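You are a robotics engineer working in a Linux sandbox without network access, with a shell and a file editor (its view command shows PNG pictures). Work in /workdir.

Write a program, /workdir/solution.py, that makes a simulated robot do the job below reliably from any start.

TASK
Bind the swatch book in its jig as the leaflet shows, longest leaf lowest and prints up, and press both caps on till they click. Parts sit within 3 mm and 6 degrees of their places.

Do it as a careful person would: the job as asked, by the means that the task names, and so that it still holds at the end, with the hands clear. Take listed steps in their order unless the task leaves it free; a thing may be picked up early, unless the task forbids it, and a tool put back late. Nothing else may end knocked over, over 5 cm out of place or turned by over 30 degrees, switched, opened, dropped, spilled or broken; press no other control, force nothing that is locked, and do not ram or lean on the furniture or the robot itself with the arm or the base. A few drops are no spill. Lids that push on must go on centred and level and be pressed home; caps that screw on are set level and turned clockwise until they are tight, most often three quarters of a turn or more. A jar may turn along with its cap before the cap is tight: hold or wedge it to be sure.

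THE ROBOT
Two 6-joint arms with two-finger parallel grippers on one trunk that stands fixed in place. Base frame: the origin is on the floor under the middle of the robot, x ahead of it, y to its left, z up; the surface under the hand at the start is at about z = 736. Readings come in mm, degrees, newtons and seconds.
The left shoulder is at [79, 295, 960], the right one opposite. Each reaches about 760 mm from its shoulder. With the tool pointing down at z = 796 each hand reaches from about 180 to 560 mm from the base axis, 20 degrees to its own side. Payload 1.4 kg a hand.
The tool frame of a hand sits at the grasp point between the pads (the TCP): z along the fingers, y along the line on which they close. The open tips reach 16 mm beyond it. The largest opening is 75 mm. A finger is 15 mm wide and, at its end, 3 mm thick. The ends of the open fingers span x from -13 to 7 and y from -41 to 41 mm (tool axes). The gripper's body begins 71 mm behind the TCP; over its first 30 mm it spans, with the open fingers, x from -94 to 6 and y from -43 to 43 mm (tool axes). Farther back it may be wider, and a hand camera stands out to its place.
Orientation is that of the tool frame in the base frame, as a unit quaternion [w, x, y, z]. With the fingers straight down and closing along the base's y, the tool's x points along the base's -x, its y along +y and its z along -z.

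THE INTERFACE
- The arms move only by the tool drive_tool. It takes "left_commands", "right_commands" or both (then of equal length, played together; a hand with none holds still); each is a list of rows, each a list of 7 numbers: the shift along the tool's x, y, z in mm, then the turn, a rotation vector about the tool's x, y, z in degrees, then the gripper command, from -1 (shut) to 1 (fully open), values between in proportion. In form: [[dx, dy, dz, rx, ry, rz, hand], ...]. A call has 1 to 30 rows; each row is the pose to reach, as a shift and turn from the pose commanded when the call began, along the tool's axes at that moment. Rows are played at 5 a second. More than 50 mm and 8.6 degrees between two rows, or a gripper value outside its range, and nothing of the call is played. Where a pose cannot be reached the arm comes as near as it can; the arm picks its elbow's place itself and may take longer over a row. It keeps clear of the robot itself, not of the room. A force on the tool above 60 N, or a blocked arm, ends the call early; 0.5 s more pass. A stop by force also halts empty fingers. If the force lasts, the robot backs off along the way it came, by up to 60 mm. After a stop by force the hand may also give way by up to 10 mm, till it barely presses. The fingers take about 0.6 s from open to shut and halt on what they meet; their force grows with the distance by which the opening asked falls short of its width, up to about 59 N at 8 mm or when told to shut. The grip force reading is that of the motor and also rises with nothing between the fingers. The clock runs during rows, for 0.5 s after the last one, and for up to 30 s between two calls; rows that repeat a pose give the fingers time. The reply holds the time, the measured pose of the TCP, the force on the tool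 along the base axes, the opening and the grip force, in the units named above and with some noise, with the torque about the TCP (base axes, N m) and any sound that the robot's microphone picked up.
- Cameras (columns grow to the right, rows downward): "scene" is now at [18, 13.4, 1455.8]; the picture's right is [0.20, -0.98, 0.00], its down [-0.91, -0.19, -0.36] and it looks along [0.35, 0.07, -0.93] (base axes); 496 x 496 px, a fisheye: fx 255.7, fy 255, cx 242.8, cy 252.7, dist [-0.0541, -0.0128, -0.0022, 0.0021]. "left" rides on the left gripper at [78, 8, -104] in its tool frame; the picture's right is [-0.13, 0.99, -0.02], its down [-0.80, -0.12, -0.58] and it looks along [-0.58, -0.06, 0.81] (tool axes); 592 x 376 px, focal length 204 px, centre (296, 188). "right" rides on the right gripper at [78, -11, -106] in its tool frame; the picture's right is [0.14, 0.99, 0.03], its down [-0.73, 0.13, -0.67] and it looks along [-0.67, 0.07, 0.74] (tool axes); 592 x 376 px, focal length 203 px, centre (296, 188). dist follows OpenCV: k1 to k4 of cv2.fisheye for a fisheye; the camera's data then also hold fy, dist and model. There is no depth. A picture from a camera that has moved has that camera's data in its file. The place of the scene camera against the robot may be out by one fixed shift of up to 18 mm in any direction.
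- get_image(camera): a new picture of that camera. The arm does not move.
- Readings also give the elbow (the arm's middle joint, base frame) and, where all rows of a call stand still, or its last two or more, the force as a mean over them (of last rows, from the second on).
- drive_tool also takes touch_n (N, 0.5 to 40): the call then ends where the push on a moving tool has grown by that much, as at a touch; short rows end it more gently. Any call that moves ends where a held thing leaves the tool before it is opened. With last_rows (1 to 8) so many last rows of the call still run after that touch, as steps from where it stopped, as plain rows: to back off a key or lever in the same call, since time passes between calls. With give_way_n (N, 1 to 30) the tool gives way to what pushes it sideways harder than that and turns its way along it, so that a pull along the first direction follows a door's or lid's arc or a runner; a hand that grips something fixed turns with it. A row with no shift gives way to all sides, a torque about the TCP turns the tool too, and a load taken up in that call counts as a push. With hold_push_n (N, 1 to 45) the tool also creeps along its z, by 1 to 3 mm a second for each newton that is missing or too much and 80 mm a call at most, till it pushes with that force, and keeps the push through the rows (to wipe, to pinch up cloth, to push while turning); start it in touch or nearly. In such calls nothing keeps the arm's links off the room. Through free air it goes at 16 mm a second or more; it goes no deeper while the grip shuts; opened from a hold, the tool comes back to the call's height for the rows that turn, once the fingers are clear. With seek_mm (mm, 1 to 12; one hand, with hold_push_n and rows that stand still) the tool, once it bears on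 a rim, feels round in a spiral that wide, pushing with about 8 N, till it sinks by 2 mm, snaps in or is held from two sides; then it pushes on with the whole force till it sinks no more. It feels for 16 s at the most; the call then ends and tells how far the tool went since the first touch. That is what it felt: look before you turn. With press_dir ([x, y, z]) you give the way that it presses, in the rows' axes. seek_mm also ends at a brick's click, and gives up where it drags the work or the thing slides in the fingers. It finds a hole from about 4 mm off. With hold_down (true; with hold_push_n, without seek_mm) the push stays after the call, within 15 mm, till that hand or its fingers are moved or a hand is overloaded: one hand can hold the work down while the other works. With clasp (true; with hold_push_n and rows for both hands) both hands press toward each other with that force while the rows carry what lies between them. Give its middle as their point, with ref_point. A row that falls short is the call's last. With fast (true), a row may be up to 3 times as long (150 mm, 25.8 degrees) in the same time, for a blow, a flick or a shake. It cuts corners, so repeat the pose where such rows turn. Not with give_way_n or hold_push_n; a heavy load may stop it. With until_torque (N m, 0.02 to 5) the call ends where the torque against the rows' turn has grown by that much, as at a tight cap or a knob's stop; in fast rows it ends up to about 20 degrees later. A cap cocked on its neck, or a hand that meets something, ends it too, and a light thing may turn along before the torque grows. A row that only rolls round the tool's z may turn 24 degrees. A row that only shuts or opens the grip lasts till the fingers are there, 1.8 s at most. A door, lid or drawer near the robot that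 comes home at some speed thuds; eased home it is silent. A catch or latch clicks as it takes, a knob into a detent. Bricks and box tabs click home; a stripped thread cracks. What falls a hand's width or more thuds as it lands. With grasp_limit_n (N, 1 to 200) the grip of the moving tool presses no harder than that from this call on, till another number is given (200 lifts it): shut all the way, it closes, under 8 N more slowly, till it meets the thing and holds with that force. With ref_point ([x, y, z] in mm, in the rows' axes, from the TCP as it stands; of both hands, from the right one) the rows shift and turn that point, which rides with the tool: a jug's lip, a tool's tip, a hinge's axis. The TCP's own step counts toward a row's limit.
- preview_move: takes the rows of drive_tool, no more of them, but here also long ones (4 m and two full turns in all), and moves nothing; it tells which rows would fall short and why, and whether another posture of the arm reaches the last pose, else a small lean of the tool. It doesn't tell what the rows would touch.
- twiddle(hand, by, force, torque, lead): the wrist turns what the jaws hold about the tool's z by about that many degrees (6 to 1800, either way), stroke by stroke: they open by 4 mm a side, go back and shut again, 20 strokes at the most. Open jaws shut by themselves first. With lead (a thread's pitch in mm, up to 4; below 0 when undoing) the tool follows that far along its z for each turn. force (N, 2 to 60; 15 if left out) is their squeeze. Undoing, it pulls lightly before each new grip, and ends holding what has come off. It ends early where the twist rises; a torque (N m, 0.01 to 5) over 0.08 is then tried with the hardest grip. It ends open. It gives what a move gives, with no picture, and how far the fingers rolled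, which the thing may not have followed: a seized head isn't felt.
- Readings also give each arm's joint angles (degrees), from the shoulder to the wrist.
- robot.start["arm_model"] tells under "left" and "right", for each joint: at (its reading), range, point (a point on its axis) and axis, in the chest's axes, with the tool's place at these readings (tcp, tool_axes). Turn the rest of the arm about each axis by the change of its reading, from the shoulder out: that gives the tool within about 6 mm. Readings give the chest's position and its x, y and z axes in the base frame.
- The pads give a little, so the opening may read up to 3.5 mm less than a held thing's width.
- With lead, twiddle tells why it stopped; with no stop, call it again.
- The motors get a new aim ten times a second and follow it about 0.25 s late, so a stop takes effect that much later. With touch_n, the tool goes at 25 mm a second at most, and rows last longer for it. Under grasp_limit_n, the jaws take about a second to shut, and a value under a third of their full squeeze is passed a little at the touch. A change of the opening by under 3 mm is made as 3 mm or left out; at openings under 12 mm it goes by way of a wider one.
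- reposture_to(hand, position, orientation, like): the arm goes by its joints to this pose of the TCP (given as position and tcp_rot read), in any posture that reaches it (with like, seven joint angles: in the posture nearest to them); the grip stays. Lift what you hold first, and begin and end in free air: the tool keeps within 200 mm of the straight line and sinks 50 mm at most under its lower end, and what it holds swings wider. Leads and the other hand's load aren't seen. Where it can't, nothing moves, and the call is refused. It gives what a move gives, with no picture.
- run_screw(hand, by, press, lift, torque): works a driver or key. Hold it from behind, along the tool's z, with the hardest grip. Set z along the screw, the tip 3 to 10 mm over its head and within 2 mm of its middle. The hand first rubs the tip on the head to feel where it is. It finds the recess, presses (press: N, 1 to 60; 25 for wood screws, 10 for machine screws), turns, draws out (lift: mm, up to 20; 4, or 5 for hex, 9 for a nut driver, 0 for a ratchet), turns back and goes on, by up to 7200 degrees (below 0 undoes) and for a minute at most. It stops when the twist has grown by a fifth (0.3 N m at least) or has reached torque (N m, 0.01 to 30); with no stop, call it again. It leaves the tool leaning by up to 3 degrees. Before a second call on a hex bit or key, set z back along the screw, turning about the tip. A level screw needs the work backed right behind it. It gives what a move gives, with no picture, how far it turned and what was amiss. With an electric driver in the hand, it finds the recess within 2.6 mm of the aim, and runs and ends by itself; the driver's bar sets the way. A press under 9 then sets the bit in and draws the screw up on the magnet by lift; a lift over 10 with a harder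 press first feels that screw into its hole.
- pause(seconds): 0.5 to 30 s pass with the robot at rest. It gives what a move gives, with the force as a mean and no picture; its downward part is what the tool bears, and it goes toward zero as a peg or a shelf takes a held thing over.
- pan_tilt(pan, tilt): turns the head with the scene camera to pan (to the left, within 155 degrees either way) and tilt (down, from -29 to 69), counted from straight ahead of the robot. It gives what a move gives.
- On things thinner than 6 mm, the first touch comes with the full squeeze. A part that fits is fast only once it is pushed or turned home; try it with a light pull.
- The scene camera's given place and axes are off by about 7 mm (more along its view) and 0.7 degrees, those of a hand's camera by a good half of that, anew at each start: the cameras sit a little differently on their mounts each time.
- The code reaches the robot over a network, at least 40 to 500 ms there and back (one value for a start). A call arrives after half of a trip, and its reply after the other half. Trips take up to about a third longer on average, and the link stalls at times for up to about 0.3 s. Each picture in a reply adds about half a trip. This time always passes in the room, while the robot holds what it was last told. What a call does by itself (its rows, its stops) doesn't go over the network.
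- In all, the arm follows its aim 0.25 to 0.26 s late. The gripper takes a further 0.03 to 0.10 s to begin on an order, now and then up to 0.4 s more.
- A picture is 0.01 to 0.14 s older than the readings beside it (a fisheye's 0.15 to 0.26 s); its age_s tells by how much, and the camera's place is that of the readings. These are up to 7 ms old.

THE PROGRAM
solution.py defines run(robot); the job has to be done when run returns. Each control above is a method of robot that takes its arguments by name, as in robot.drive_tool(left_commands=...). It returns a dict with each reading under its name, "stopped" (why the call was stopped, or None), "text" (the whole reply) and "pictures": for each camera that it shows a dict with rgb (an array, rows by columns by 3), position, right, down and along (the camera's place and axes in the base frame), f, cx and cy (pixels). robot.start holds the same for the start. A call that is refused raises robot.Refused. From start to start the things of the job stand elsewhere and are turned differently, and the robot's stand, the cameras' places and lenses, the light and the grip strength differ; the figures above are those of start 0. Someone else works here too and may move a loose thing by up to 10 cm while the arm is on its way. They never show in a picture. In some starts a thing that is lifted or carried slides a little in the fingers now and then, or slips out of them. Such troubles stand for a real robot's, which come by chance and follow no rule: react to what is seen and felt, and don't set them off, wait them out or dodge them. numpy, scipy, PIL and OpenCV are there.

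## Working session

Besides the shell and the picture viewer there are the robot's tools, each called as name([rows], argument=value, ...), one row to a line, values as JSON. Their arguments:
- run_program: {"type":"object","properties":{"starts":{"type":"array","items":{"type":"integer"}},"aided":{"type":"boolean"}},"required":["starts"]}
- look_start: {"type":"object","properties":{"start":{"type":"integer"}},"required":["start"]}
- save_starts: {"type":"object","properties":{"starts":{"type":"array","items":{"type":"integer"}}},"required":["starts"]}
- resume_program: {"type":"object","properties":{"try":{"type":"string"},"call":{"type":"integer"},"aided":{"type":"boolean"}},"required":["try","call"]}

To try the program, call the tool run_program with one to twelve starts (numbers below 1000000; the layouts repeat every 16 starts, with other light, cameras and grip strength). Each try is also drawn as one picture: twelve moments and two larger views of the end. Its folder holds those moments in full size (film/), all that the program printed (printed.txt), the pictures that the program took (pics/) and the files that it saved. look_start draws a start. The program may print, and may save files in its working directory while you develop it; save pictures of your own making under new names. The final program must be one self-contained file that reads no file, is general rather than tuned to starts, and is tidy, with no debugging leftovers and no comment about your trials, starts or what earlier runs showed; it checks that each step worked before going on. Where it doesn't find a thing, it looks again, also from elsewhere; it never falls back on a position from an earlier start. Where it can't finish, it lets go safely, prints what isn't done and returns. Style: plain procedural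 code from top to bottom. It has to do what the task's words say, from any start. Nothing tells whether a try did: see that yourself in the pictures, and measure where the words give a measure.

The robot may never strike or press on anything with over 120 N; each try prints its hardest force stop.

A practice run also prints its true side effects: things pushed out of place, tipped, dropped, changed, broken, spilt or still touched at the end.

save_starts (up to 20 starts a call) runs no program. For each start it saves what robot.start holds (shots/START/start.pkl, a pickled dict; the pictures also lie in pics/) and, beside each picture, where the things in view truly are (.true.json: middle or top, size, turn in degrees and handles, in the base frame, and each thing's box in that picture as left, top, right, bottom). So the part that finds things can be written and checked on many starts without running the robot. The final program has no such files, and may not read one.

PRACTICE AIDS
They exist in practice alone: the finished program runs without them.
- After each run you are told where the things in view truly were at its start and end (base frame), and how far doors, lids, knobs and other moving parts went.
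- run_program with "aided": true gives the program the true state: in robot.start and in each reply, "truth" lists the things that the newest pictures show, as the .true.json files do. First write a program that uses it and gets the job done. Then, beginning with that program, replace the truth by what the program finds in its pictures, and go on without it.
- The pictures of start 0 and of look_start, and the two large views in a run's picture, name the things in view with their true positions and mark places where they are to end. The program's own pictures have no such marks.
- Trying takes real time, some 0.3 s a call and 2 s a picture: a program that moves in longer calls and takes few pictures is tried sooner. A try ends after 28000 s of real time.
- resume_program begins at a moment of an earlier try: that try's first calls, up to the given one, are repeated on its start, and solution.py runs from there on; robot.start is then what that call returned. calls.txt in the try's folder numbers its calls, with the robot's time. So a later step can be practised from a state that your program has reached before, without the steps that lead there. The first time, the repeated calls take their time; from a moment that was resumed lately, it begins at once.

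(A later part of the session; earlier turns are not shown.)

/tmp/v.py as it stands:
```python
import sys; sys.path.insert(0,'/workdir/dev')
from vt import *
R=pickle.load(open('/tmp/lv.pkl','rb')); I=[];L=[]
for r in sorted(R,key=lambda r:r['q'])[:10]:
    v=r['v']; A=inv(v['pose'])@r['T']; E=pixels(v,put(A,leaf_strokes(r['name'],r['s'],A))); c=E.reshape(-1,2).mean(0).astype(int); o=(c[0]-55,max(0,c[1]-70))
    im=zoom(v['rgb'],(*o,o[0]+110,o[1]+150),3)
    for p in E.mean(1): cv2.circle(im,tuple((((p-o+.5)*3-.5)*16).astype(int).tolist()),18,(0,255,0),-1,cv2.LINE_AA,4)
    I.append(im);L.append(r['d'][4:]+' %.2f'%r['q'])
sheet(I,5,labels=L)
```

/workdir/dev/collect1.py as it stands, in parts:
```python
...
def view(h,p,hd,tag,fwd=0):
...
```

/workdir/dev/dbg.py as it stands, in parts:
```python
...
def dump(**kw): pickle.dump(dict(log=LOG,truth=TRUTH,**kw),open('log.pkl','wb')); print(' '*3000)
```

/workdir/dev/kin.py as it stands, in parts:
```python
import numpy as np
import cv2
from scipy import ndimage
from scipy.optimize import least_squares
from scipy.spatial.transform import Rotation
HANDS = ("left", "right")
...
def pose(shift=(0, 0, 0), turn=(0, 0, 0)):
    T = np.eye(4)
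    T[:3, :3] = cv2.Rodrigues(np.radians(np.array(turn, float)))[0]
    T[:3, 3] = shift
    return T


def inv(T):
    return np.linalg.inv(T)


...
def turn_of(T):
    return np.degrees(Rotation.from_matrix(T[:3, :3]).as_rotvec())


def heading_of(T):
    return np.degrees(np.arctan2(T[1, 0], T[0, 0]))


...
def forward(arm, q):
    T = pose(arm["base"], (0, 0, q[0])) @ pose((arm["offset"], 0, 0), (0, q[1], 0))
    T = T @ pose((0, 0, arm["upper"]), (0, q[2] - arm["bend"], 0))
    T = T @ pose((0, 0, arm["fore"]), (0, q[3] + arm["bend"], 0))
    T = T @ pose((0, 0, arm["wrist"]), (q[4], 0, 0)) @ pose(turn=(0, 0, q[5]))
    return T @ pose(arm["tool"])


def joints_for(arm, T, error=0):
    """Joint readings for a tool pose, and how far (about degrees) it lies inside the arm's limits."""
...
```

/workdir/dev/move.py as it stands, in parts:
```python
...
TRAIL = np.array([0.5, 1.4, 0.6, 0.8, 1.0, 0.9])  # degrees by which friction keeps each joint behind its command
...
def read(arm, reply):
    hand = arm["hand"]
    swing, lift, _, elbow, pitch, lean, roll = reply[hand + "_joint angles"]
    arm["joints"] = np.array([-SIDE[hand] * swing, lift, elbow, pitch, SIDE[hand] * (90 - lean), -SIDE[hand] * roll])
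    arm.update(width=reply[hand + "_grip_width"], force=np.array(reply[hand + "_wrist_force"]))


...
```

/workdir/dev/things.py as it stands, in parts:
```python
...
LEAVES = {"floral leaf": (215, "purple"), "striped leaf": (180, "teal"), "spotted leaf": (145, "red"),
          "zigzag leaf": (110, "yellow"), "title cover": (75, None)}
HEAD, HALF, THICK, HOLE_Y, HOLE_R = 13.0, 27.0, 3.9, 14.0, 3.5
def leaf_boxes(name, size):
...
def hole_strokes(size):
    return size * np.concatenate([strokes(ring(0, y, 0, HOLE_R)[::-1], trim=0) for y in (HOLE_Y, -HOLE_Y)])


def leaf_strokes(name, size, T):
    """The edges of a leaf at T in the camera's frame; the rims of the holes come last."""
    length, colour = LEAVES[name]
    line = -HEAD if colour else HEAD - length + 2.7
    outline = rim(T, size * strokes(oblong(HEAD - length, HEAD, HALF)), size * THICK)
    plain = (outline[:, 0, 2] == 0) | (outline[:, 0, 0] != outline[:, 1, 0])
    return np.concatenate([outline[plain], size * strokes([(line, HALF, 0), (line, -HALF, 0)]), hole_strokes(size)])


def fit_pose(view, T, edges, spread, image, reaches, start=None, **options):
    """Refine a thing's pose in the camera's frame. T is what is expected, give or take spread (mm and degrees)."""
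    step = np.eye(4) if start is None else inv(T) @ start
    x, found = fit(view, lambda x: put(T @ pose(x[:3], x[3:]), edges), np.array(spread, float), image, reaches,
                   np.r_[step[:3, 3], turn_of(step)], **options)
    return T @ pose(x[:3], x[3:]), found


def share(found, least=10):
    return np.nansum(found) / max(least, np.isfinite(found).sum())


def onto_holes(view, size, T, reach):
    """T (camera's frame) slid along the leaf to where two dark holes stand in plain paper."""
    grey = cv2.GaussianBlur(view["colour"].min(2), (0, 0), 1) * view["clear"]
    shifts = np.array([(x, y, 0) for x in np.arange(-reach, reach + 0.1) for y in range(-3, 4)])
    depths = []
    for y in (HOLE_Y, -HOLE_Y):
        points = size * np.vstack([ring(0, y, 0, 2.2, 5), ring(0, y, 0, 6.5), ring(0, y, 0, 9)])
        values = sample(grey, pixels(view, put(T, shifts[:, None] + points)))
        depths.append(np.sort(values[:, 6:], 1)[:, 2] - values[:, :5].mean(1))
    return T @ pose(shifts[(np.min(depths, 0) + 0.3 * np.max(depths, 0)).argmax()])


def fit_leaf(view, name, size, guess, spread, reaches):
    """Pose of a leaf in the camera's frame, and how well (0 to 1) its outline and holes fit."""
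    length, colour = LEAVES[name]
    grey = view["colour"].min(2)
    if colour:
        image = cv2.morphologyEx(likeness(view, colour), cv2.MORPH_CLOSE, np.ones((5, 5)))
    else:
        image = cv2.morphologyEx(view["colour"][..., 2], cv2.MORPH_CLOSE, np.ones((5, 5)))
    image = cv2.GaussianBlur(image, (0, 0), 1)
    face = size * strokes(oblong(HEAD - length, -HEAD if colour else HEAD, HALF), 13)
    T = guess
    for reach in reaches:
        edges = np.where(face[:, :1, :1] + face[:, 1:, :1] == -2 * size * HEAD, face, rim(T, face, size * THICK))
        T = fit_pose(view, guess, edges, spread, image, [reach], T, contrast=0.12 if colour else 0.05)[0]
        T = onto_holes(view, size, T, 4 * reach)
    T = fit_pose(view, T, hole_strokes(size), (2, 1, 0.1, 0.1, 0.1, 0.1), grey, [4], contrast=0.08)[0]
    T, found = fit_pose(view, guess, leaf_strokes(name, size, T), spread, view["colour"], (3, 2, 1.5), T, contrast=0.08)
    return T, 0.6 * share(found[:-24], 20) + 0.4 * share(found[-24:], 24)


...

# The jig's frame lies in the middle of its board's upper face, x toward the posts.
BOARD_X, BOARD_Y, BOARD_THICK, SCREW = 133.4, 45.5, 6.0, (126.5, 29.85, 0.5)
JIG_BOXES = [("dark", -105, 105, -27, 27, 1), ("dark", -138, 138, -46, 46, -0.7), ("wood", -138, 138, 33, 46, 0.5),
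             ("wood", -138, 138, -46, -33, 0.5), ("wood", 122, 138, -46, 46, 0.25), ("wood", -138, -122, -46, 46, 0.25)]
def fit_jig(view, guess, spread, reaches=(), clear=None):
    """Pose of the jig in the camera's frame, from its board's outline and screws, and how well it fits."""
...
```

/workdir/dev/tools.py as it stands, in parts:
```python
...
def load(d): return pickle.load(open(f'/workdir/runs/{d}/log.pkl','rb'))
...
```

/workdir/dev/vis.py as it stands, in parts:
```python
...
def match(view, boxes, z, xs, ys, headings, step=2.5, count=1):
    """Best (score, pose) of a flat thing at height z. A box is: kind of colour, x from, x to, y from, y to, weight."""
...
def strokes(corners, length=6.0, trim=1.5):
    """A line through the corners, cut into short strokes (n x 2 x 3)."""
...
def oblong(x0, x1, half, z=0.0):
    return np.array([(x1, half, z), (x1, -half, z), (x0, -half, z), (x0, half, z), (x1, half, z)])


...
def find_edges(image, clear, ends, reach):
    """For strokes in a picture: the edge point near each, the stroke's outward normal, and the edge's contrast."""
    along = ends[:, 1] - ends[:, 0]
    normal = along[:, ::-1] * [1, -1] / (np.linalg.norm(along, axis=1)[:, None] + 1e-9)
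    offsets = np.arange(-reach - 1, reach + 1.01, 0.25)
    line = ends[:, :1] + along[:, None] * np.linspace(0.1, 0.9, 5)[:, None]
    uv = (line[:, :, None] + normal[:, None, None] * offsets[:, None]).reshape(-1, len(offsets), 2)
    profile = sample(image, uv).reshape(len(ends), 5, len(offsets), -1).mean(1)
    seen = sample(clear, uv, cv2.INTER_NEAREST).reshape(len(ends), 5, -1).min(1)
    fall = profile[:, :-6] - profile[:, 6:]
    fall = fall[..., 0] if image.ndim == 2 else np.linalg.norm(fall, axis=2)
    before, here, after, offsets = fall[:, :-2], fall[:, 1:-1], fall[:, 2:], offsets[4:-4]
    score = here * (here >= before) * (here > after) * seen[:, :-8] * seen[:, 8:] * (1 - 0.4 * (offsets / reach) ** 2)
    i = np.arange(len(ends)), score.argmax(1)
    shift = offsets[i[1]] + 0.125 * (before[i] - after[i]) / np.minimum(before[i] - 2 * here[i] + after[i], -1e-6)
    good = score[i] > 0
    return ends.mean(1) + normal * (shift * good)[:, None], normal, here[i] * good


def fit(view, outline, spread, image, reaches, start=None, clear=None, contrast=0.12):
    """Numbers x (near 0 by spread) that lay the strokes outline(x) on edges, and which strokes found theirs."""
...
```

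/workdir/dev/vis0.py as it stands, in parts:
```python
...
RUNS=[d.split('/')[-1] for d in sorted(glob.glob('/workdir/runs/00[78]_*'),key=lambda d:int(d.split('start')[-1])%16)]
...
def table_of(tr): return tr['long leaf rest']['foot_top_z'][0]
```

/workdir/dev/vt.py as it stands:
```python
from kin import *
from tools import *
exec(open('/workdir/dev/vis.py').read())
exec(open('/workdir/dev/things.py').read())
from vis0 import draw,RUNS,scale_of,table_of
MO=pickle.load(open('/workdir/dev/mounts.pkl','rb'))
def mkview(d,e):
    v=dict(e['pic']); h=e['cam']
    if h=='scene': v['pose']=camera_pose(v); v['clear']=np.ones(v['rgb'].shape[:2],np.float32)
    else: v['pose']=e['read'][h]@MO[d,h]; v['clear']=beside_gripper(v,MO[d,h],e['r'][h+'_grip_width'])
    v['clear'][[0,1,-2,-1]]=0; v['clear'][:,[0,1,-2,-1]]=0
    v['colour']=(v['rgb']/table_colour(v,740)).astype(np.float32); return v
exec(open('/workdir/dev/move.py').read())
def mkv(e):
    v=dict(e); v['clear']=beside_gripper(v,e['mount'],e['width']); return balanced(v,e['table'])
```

View /workdir/pics/a.png

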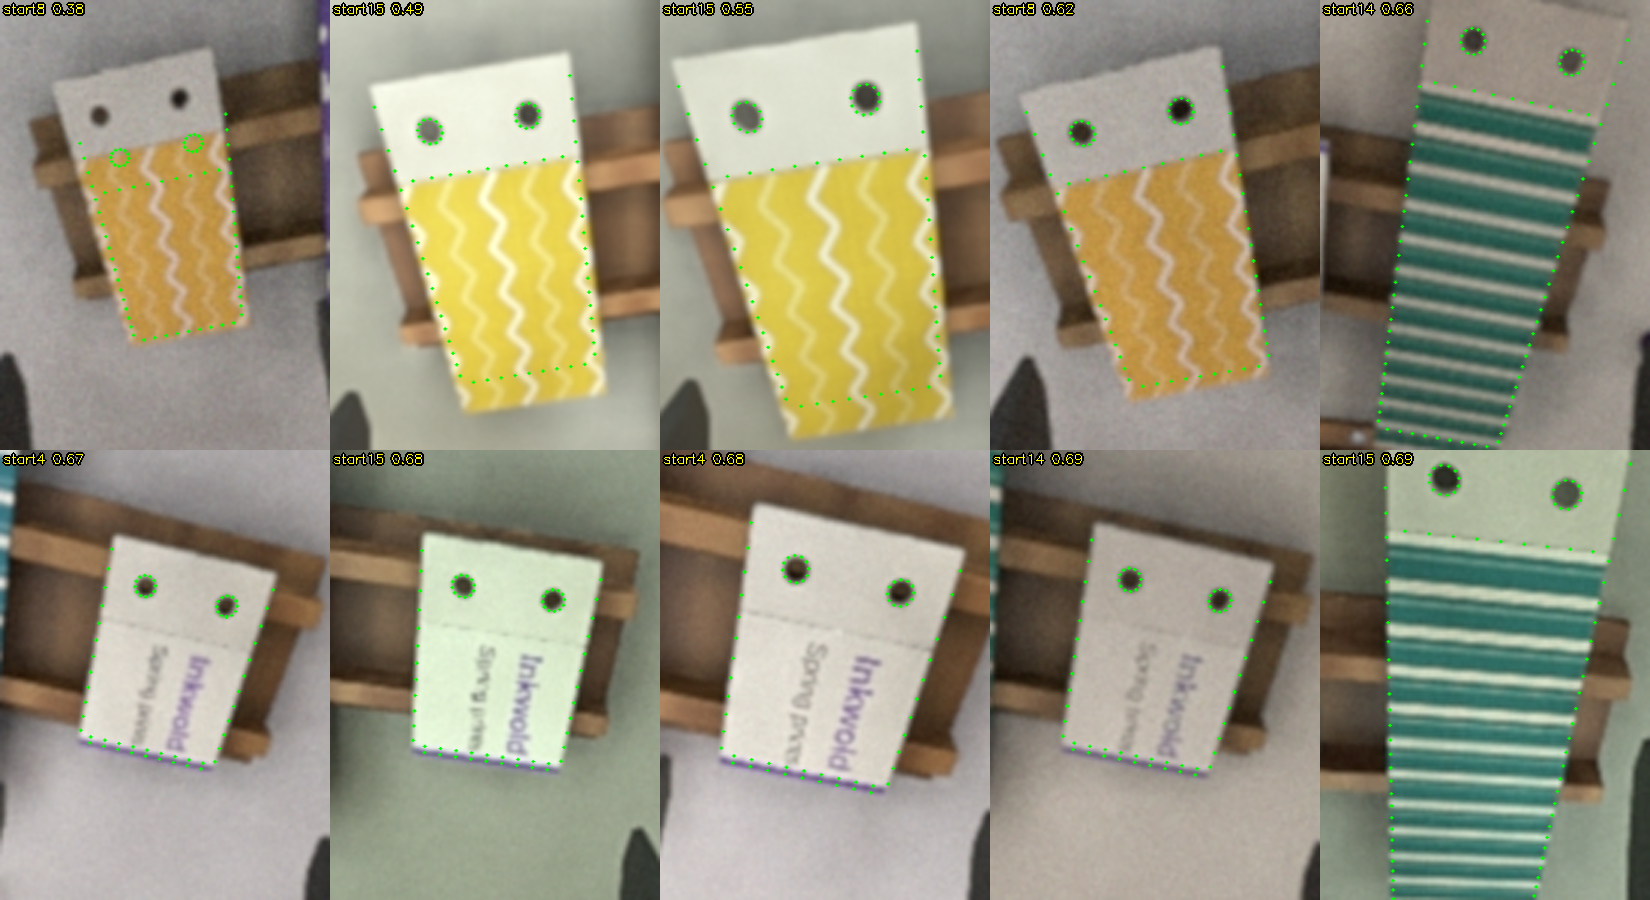

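```bash
cd /workdir/dev && cat > cal_err.py <<'E'
from vt import *
ER={}
for d in RUNS:
    D=load(d); tr=D['truth']; b=tr['back cover']; J=pose((*b['centre'][:2],table_of(tr)+6),(0,0,b['yaw']+180)); O=[]
    for e in D['log']:
        if e['tag'][:3]!='jig': continue
        v=mkview(d,e); h=e['cam']; sc,T=match(v,JIG_BOXES,J[2,3],J[0,3]+np.r_[-50,50],J[1,3]+np.r_[-50,50],heading_of(J)+np.arange(-12,13,3))[0]
        A,q=fit_jig(v,inv(v['pose'])@T,(20,20,20,5,5,5),(14,8,4,2))
        if q>.6: O.append((h,joints_for(D['arms'][h],e['read'][h])[0],MO[d,h]@A))
        else: print(d,h,e['tag'],q)
    def res(x): return np.array([np.r_[X[:3,3],turn_of(X)] for X in [inv(J@pose(x[12:15],(0,0,x[15])))@forward(D['arms'][h],q+(x[:6] if h=='left' else x[6:12]))@A for h,q,A in O]])
    x=least_squares(lambda x:np.r_[(res(x)/[2,2,2,.5,.5,.5]).ravel(),x[:12]/2.5,x[12:]/[10,10,10,3]],np.zeros(16)).x
    ER[d,'left'],ER[d,'right'],ER[d]=x[:6],x[6:12],x[12:]; print(d[9:],x.round(1),np.sqrt((res(x)**2).mean(0)).round(1))
pickle.dump(ER,open('errors.pkl','wb'))
E
python3 cal_err.py
cat >> vt.py <<'E'
ER=pickle.load(open('/workdir/dev/errors.pkl','rb'))
def mkcal(d,e,D):
    v=mkview(d,e); h=e['cam']; a=D['arms'][h]; v['pose']=pose(-ER[d][:3])@forward(a,joints_for(a,e['read'][h])[0]+ER[d,h])@MO[d,h]; return v
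E
python3 - <<'E'
s=open('things.py').read()
a=s.index('def leaf_strokes'); b=s.index('def fit_pose')
s=s[:a]+'''def leaf_strokes(name, size):
    """The edges on a leaf's upper face; the rims of the holes come last."""
    length, colour = LEAVES[name]
    line = -HEAD if colour else HEAD - length + 2.7
    lines = [oblong(HEAD - length, HEAD, HALF), [(line, HALF, 0), (line, -HALF, 0)]]
    return np.concatenate([size * strokes(corners, 10) for corners in lines] + [hole_strokes(size)])


'''+s[b:]
a=s.index('def fit_leaf'); b=s.index("# The jig's frame")
s=s[:a]+'''def fit_leaf(view, name, size, guess, reach, tilts=(0,)):
    """Pose of a leaf in the camera's frame, and how well (0 to 1) its outline and holes fit."""
    grey, edges, holes = view["colour"].min(2), leaf_strokes(name, size), hole_strokes(size)
    guess = onto_holes(view, size, guess, reach)
    fits = []
    for roll, pitch in itertools.product(tilts, tilts):
        T = guess @ pose(turn=(roll, pitch, 0))
        T = fit_pose(view, T, holes, (3, 3, 6, 0.1, 0.1, 3), grey, (4, 2), contrast=0.08)[0]
        T, found = fit_pose(view, T, edges, (3, 3, 5, 1, 1, 2), view["colour"], (4, 2.5, 1.5), contrast=0.08)
        fits.append((T, 0.6 * share(found[:-24], 15) + 0.4 * share(found[-24:], 24) - np.hypot(roll, pitch) / 400))
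        if fits[-1][1] > 0.92:
            break
    return max(fits, key=lambda fit: fit[1])


def spot_leaf(view, name, size, near, radius):
    """Pose (base frame) and fit of a leaf whose middle lies within radius of a place, as a hand's camera sees it."""
    x, y, z = near
    T = match(view, leaf_boxes(name, size), z, (x - radius, x + radius), (y - radius, y + radius),
              range(0, 360, 4), 2.0)[0][1]
    length, colour = LEAVES[name]
    about = pose((-size * (length if colour else length - 2 * HEAD), 0, 0), (0, 0, 180))
    for tilts in (0,), (0, 7, -7, 15, -15, 25, -25):
        fits = [fit_leaf(view, name, size, inv(view["pose"]) @ guess, 16, tilts) for guess in (T, T @ about)]
        seen, quality = max(fits, key=lambda fit: fit[1])
        if quality > 0.88:
            break
    return view["pose"] @ seen, quality


'''+s[b:]
s=s.replace("for x in np.arange(-reach, reach + 0.1) for y in range(-3, 4)]","for x in range(-reach, reach + 1) for y in range(-reach // 2, reach // 2 + 1)]")
open('things.py','w').write(s)
s=open('kin.py').read(); s="import itertools\n\n"+s.replace("import numpy as np\nimport cv2\nfrom scipy import ndimage\n","import cv2\nimport numpy as np\n"); open('kin.py','w').write(s)
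s=open('vis.py').read(); s=s.replace("np.linspace(0.1, 0.9, 5)","np.linspace(0.07, 0.93, 7)").replace("len(ends), 5,","len(ends), 7,"); open('vis.py','w').write(s)
s=open('t_leaf.py').read(); s=s.replace("mkview(d,e)","mkcal(d,e,D)").replace("<.6 or","<.8 or"); s=s[:s.index("I=[];")]+"print('tilt',np.percentile([r['err'][4] for r in R if r['err'][5]==0],[50,90,100]))\n"; open('t_leaf.py','w').write(s)
E
sed -i "s/r\['s'\],A)/r['s'])/" /tmp/v.py; time python3 t_leaf.py
```

```text
0 [ 0.8 -0.1  1.   1.2  0.1 -1.4  0.7  0.5  0.5  1.8  2.  -0.8  2.3  9.1  0.   0.8] [0.9 0.7 0.7 0.3 0.2 0.2]
1 [ 0.9 -0.5  0.5 -1.7  1.9  0.7 -0.3 -0.3 -0.1 -1.2 -1.6 -0.5  2.2 -7.2  2.8  0. ] [1.2 0.7 0.6 0.3 0.2 0.1]
18 [ 2.5  0.1  0.4  2.1  1.2 -0.8  1.2 -0.1  0.7 -1.5 -0.6  0.7 10.8  4.1  1.3  1.3] [0.9 0.8 0.7 0.4 0.1 0.1]
3 [ 0.   0.1  0.6  0.3 -0.9  0.1  0.1  0.3  0.3  0.  -1.1 -1.4  4.   3.8 -1.3 -0.2] [0.6 0.7 0.5 0.4 0.1 0.1]
4 [ 0.3 -0.3  0.3 -0.2 -1.4 -0.5  0.7 -0.2 -0.2 -1.1  0.9 -3.9  4.7 -4.6  4.4  1.8] [1.3 1.3 0.7 0.7 0.3 0.2]
5 [-0.5  0.1  0.6 -0.7 -0.  -0.9 -0.1  1.1 -0.4  1.9  2.3 -2.5 -4.1  3.2 -0.9  1.3] [0.7 1.3 1.  0.3 0.5 0.3]
6 [-0.5 -0.   0.1 -1.4  0.4 -1.4 -0.2  0.8 -0.2  0.8  2.7 -4.1 -6.3 -2.7  0.9  2. ] [2.  0.9 1.6 1.2 0.4 0.3]
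7 [ 0.2 -0.8 -0.2  0.5 -0.1  2.9 -0.4 -0.9 -0.5  0.9  1.4  4.4 -1.2 -4.  11.2  2.4] [3.3 1.7 1.  0.5 1.  0.2]
8 [  2.2   0.   -0.5   0.8   0.7   0.4   1.7  -0.6   0.3  -4.4   0.8  -2.3  12.1 -11.5   5.1   3.4] [1.1 1.4 0.9 0.5 0.2 0.2]
9 [ 4.6  0.6 -0.2  3.4  3.4 -1.8  2.8 -0.1  0.5 -3.8  1.  -5.6 14.7 -2.7  2.3  4.1] [0.8 0.9 1.  1.  0.3 0.2]
10 [-0.5 -0.4  0.8 -1.7  0.2  1.4  0.2  0.3 -0.2  0.5  1.8 -1.7 -1.3 -0.7  2.3 -0.6] [0.6 0.8 0.5 0.4 0.2 0.2]
11 [ -4.4   0.6  -0.9  -3.7  -3.7   0.7  -2.1   0.3   0.4   2.6   1.6  -1.6 -15.7  -4.2  -1.    5.2] [3.4 2.4 1.1 2.  0.2 0.2]
12 [ -1.7  -0.4   1.2  -3.6   0.8  -0.4  -1.5   0.4   0.6   2.    0.6   0.2 -10.   -1.8  -0.2  -1.6] [1.2 0.7 1.1 0.4 0.3 0.2]
13 [-1.2  0.4  0.  -2.3 -2.6 -2.1 -0.1 -0.2  0.3 -0.8  1.6 -1.1 -2.3 -8.1 -2.6 -1.3] [3.  3.2 4.  0.4 0.2 0.1]
14 [ 0.9  0.5  1.8  3.3 -0.1  0.8  1.3  0.   0.3 -0.9  0.6 -2.3  7.8  3.8 -1.7  0.6] [2.7 2.7 1.1 0.8 0.2 0.2]
15 [ -1.   -0.6   0.4  -1.6  -1.5   1.6  -1.2   0.9  -1.5   2.6   1.    0.3 -13.6 -13.8   5.2  -1.7] [1.2 1.4 1.1 0.8 0.3 0.2]
floral leaf [0.82 0.88 0.92 0.98]
striped leaf [0.83 0.87 0.93 0.99]
spotted leaf [0.77 0.8  0.94 0.99]
zigzag leaf [0.85 0.91 0.97 1.  ]
title cover [0.82 0.83 1.   1.  ]
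0 spotted leaf [0.78 0.79] [-14.49  -6.09  -2.01   1.19  12.21  12.  ] [-0.52 -0.34  0.46] [0.53 0.07 0.07]
8 spotted leaf [0.77 0.87] [-12.5   27.78  -3.41   2.9    1.06   0.  ] [-0.81 -0.39  0.13] [ 0.05 -0.15  0.03]
14 title cover [0.82 0.83] [-7.79  0.57  0.07  0.58  3.22  0.  ] [ 0.66 -0.24  3.4 ] [ 3.34 -2.73 -0.07]
15 spotted leaf [0.81 0.8 ] [19.33  8.62 -1.81  0.15  0.82  0.  ] [-3.31  1.85 -1.06] [-0.2   0.45 -0.24]
tilt [0.75 1.85 3.22]
real	1m8.367s
user	2m8.828s
sys	0m1.531s
```

```bash
cd /workdir/dev
cat > cal_kin.py <<'E'
from vt import *
Lf=pickle.load(open('/tmp/lv.pkl','rb')); S=[]
for d in RUNS:
    D=load(d); tr=D['truth']; b=tr['back cover']; J=pose((*b['centre'][:2],table_of(tr)+6),(0,0,b['yaw']+180))
    for h in HANDS:
        a=D['arms'][h]; obs=[]
        jq=lambda e:(joints_for(a,e['read'][h])[0],np.clip((joints_for(a,e['aim'][h])[0]-joints_for(a,e['read'][h])[0])/TRAIL*2,-1,1))
        for e in D['log']:
            if e['tag'][:3]!='jig' or e['cam']!=h or d[9:] in('11','15'): continue
            v=mkcal(d,e,D); A,q=fit_jig(v,inv(v['pose'])@J@pose(turn=(0,0,ER[d][3])),(20,20,20,5,5,5),(14,8,4,2)); obs.append((*jq(e),MO[d,h]@A,J,np.array([1,1,1,.3,.3,.4])))
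        for r in Lf:
            if r['d']==d and r['e']['cam']==h and r['q']>.85 and r['err'][-1]==0:
                t=tr[r['e']['tag'][:-3]]; obs.append((*jq(r['e']),MO[d,h]@inv(r['v']['pose'])@r['T']@pose((r['s']*(13-LEAVES[r['name']][0]/2),0,-2)),pose(t['centre'],(0,0,t['yaw']+180)),np.array([1,1,1.5,.5,.5,.4])))
        S.append((d,h,a,obs))
pickle.dump(S,open('/tmp/kin.pkl','wb'))
for tilt in(.01,2.5):
  for B in (0,.5,-.5):
    AR=[];X=[];DIR=[]
    for d,h,a,obs in S:
        def res(x):
            return np.array([np.r_[(P-W)[:3,3],turn_of(pose(turn=(0,0,-q[0]))@P@inv(W)@pose(turn=(0,0,q[0])))] for q,dr,X_,W,sg in obs for P in [forward(a,q+x[:6]+B*dr*[0,0,0,1,1,1])@pose((0,0,-166),(*x[6:],0))@pose((0,0,166))@X_]])
        sg=np.array([o[4] for o in obs]); x=least_squares(lambda x:np.r_[(res(x)/sg).ravel(),x[:6]/3,x[6:]/tilt],np.zeros(8)).x
        AR.append(res(x)); X.append(x); DIR+=[o[1] for o in obs]
    AR=np.concatenate(AR); print(tilt,B,AR.mean(0),AR.std(0),'x',np.mean(X,0),np.std(X,0))
    if B==0: print(np.linalg.lstsq(np.array(DIR),AR,rcond=None)[0])
E
python3 cal_kin.py
```

```text
0.01 0 [ 0.1  -0.04 -0.3   0.    0.28  0.02] [1.9  3.65 1.96 0.71 0.78 0.42] x [ 0.09  0.21  0.08 -0.07  0.19  0.08  0.   -0.  ] [0.81 1.64 2.41 2.7  1.39 2.07 0.   0.  ]
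[[ 0.26  1.35  0.05 -0.09  0.04  0.16]
 [ 0.02 -0.02 -0.22  0.04  0.13  0.08]
 [-0.47 -0.03 -0.51 -0.02  0.22  0.  ]
 [-0.5  -0.05  0.12  0.01  0.05  0.08]
 [-0.33  0.4  -0.3  -0.02  0.11  0.11]
 [-0.17 -0.25  0.41  0.16  0.01 -0.07]]
0.01 0.5 [ 0.16 -0.12 -0.45 -0.02  0.15  0.11] [2.85 3.94 2.03 0.76 0.88 0.64] x [ 0.1   0.05  0.39 -0.16  0.08  0.02  0.   -0.  ] [0.83 1.67 2.49 2.8  1.42 2.13 0.   0.01]
0.01 -0.5 [ 0.04  0.05 -0.14  0.02  0.41 -0.07] [2.63 3.88 1.95 0.78 0.91 0.6 ] x [ 0.09  0.37 -0.23  0.03  0.31  0.13 -0.    0.  ] [0.8  1.64 2.43 2.67 1.4  2.02 0.   0.01]
2.5 0 [ 0.09 -0.08 -0.34 -0.01  0.2   0.01] [1.79 3.28 2.02 0.7  0.75 0.39] x [ 0.1   0.16  0.2   0.06  0.26  0.08 -0.29 -0.15] [0.81 1.66 2.5  2.89 1.4  2.04 1.59 0.63]
[[ 0.2   1.28  0.07 -0.12  0.05  0.15]
 [-0.01 -0.   -0.28  0.04  0.06  0.06]
 [-0.29  0.06 -0.6  -0.01  0.14 -0.01]
 [-0.36  0.1  -0.02  0.03 -0.03  0.05]
 [-0.25  0.18 -0.3  -0.09  0.06  0.11]
 [-0.11 -0.32  0.39  0.16 -0.01 -0.06]]
2.5 0.5 [ 0.1  -0.19 -0.52 -0.03  0.09  0.03] [2.67 3.47 2.08 0.75 0.84 0.62] x [ 0.11 -0.01  0.57 -0.22  0.01  0.09 -0.01 -0.28] [0.81 1.64 2.46 2.77 1.46 2.09 1.29 0.75]
2.5 -0.5 [ 0.09  0.03 -0.17  0.01  0.31 -0.01] [2.3  3.42 2.01 0.71 0.85 0.58] x [ 0.09  0.34 -0.17  0.34  0.58  0.09 -0.6   0.05] [0.8  1.72 2.61 3.14 1.48 2.   2.1  0.5 ]
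```

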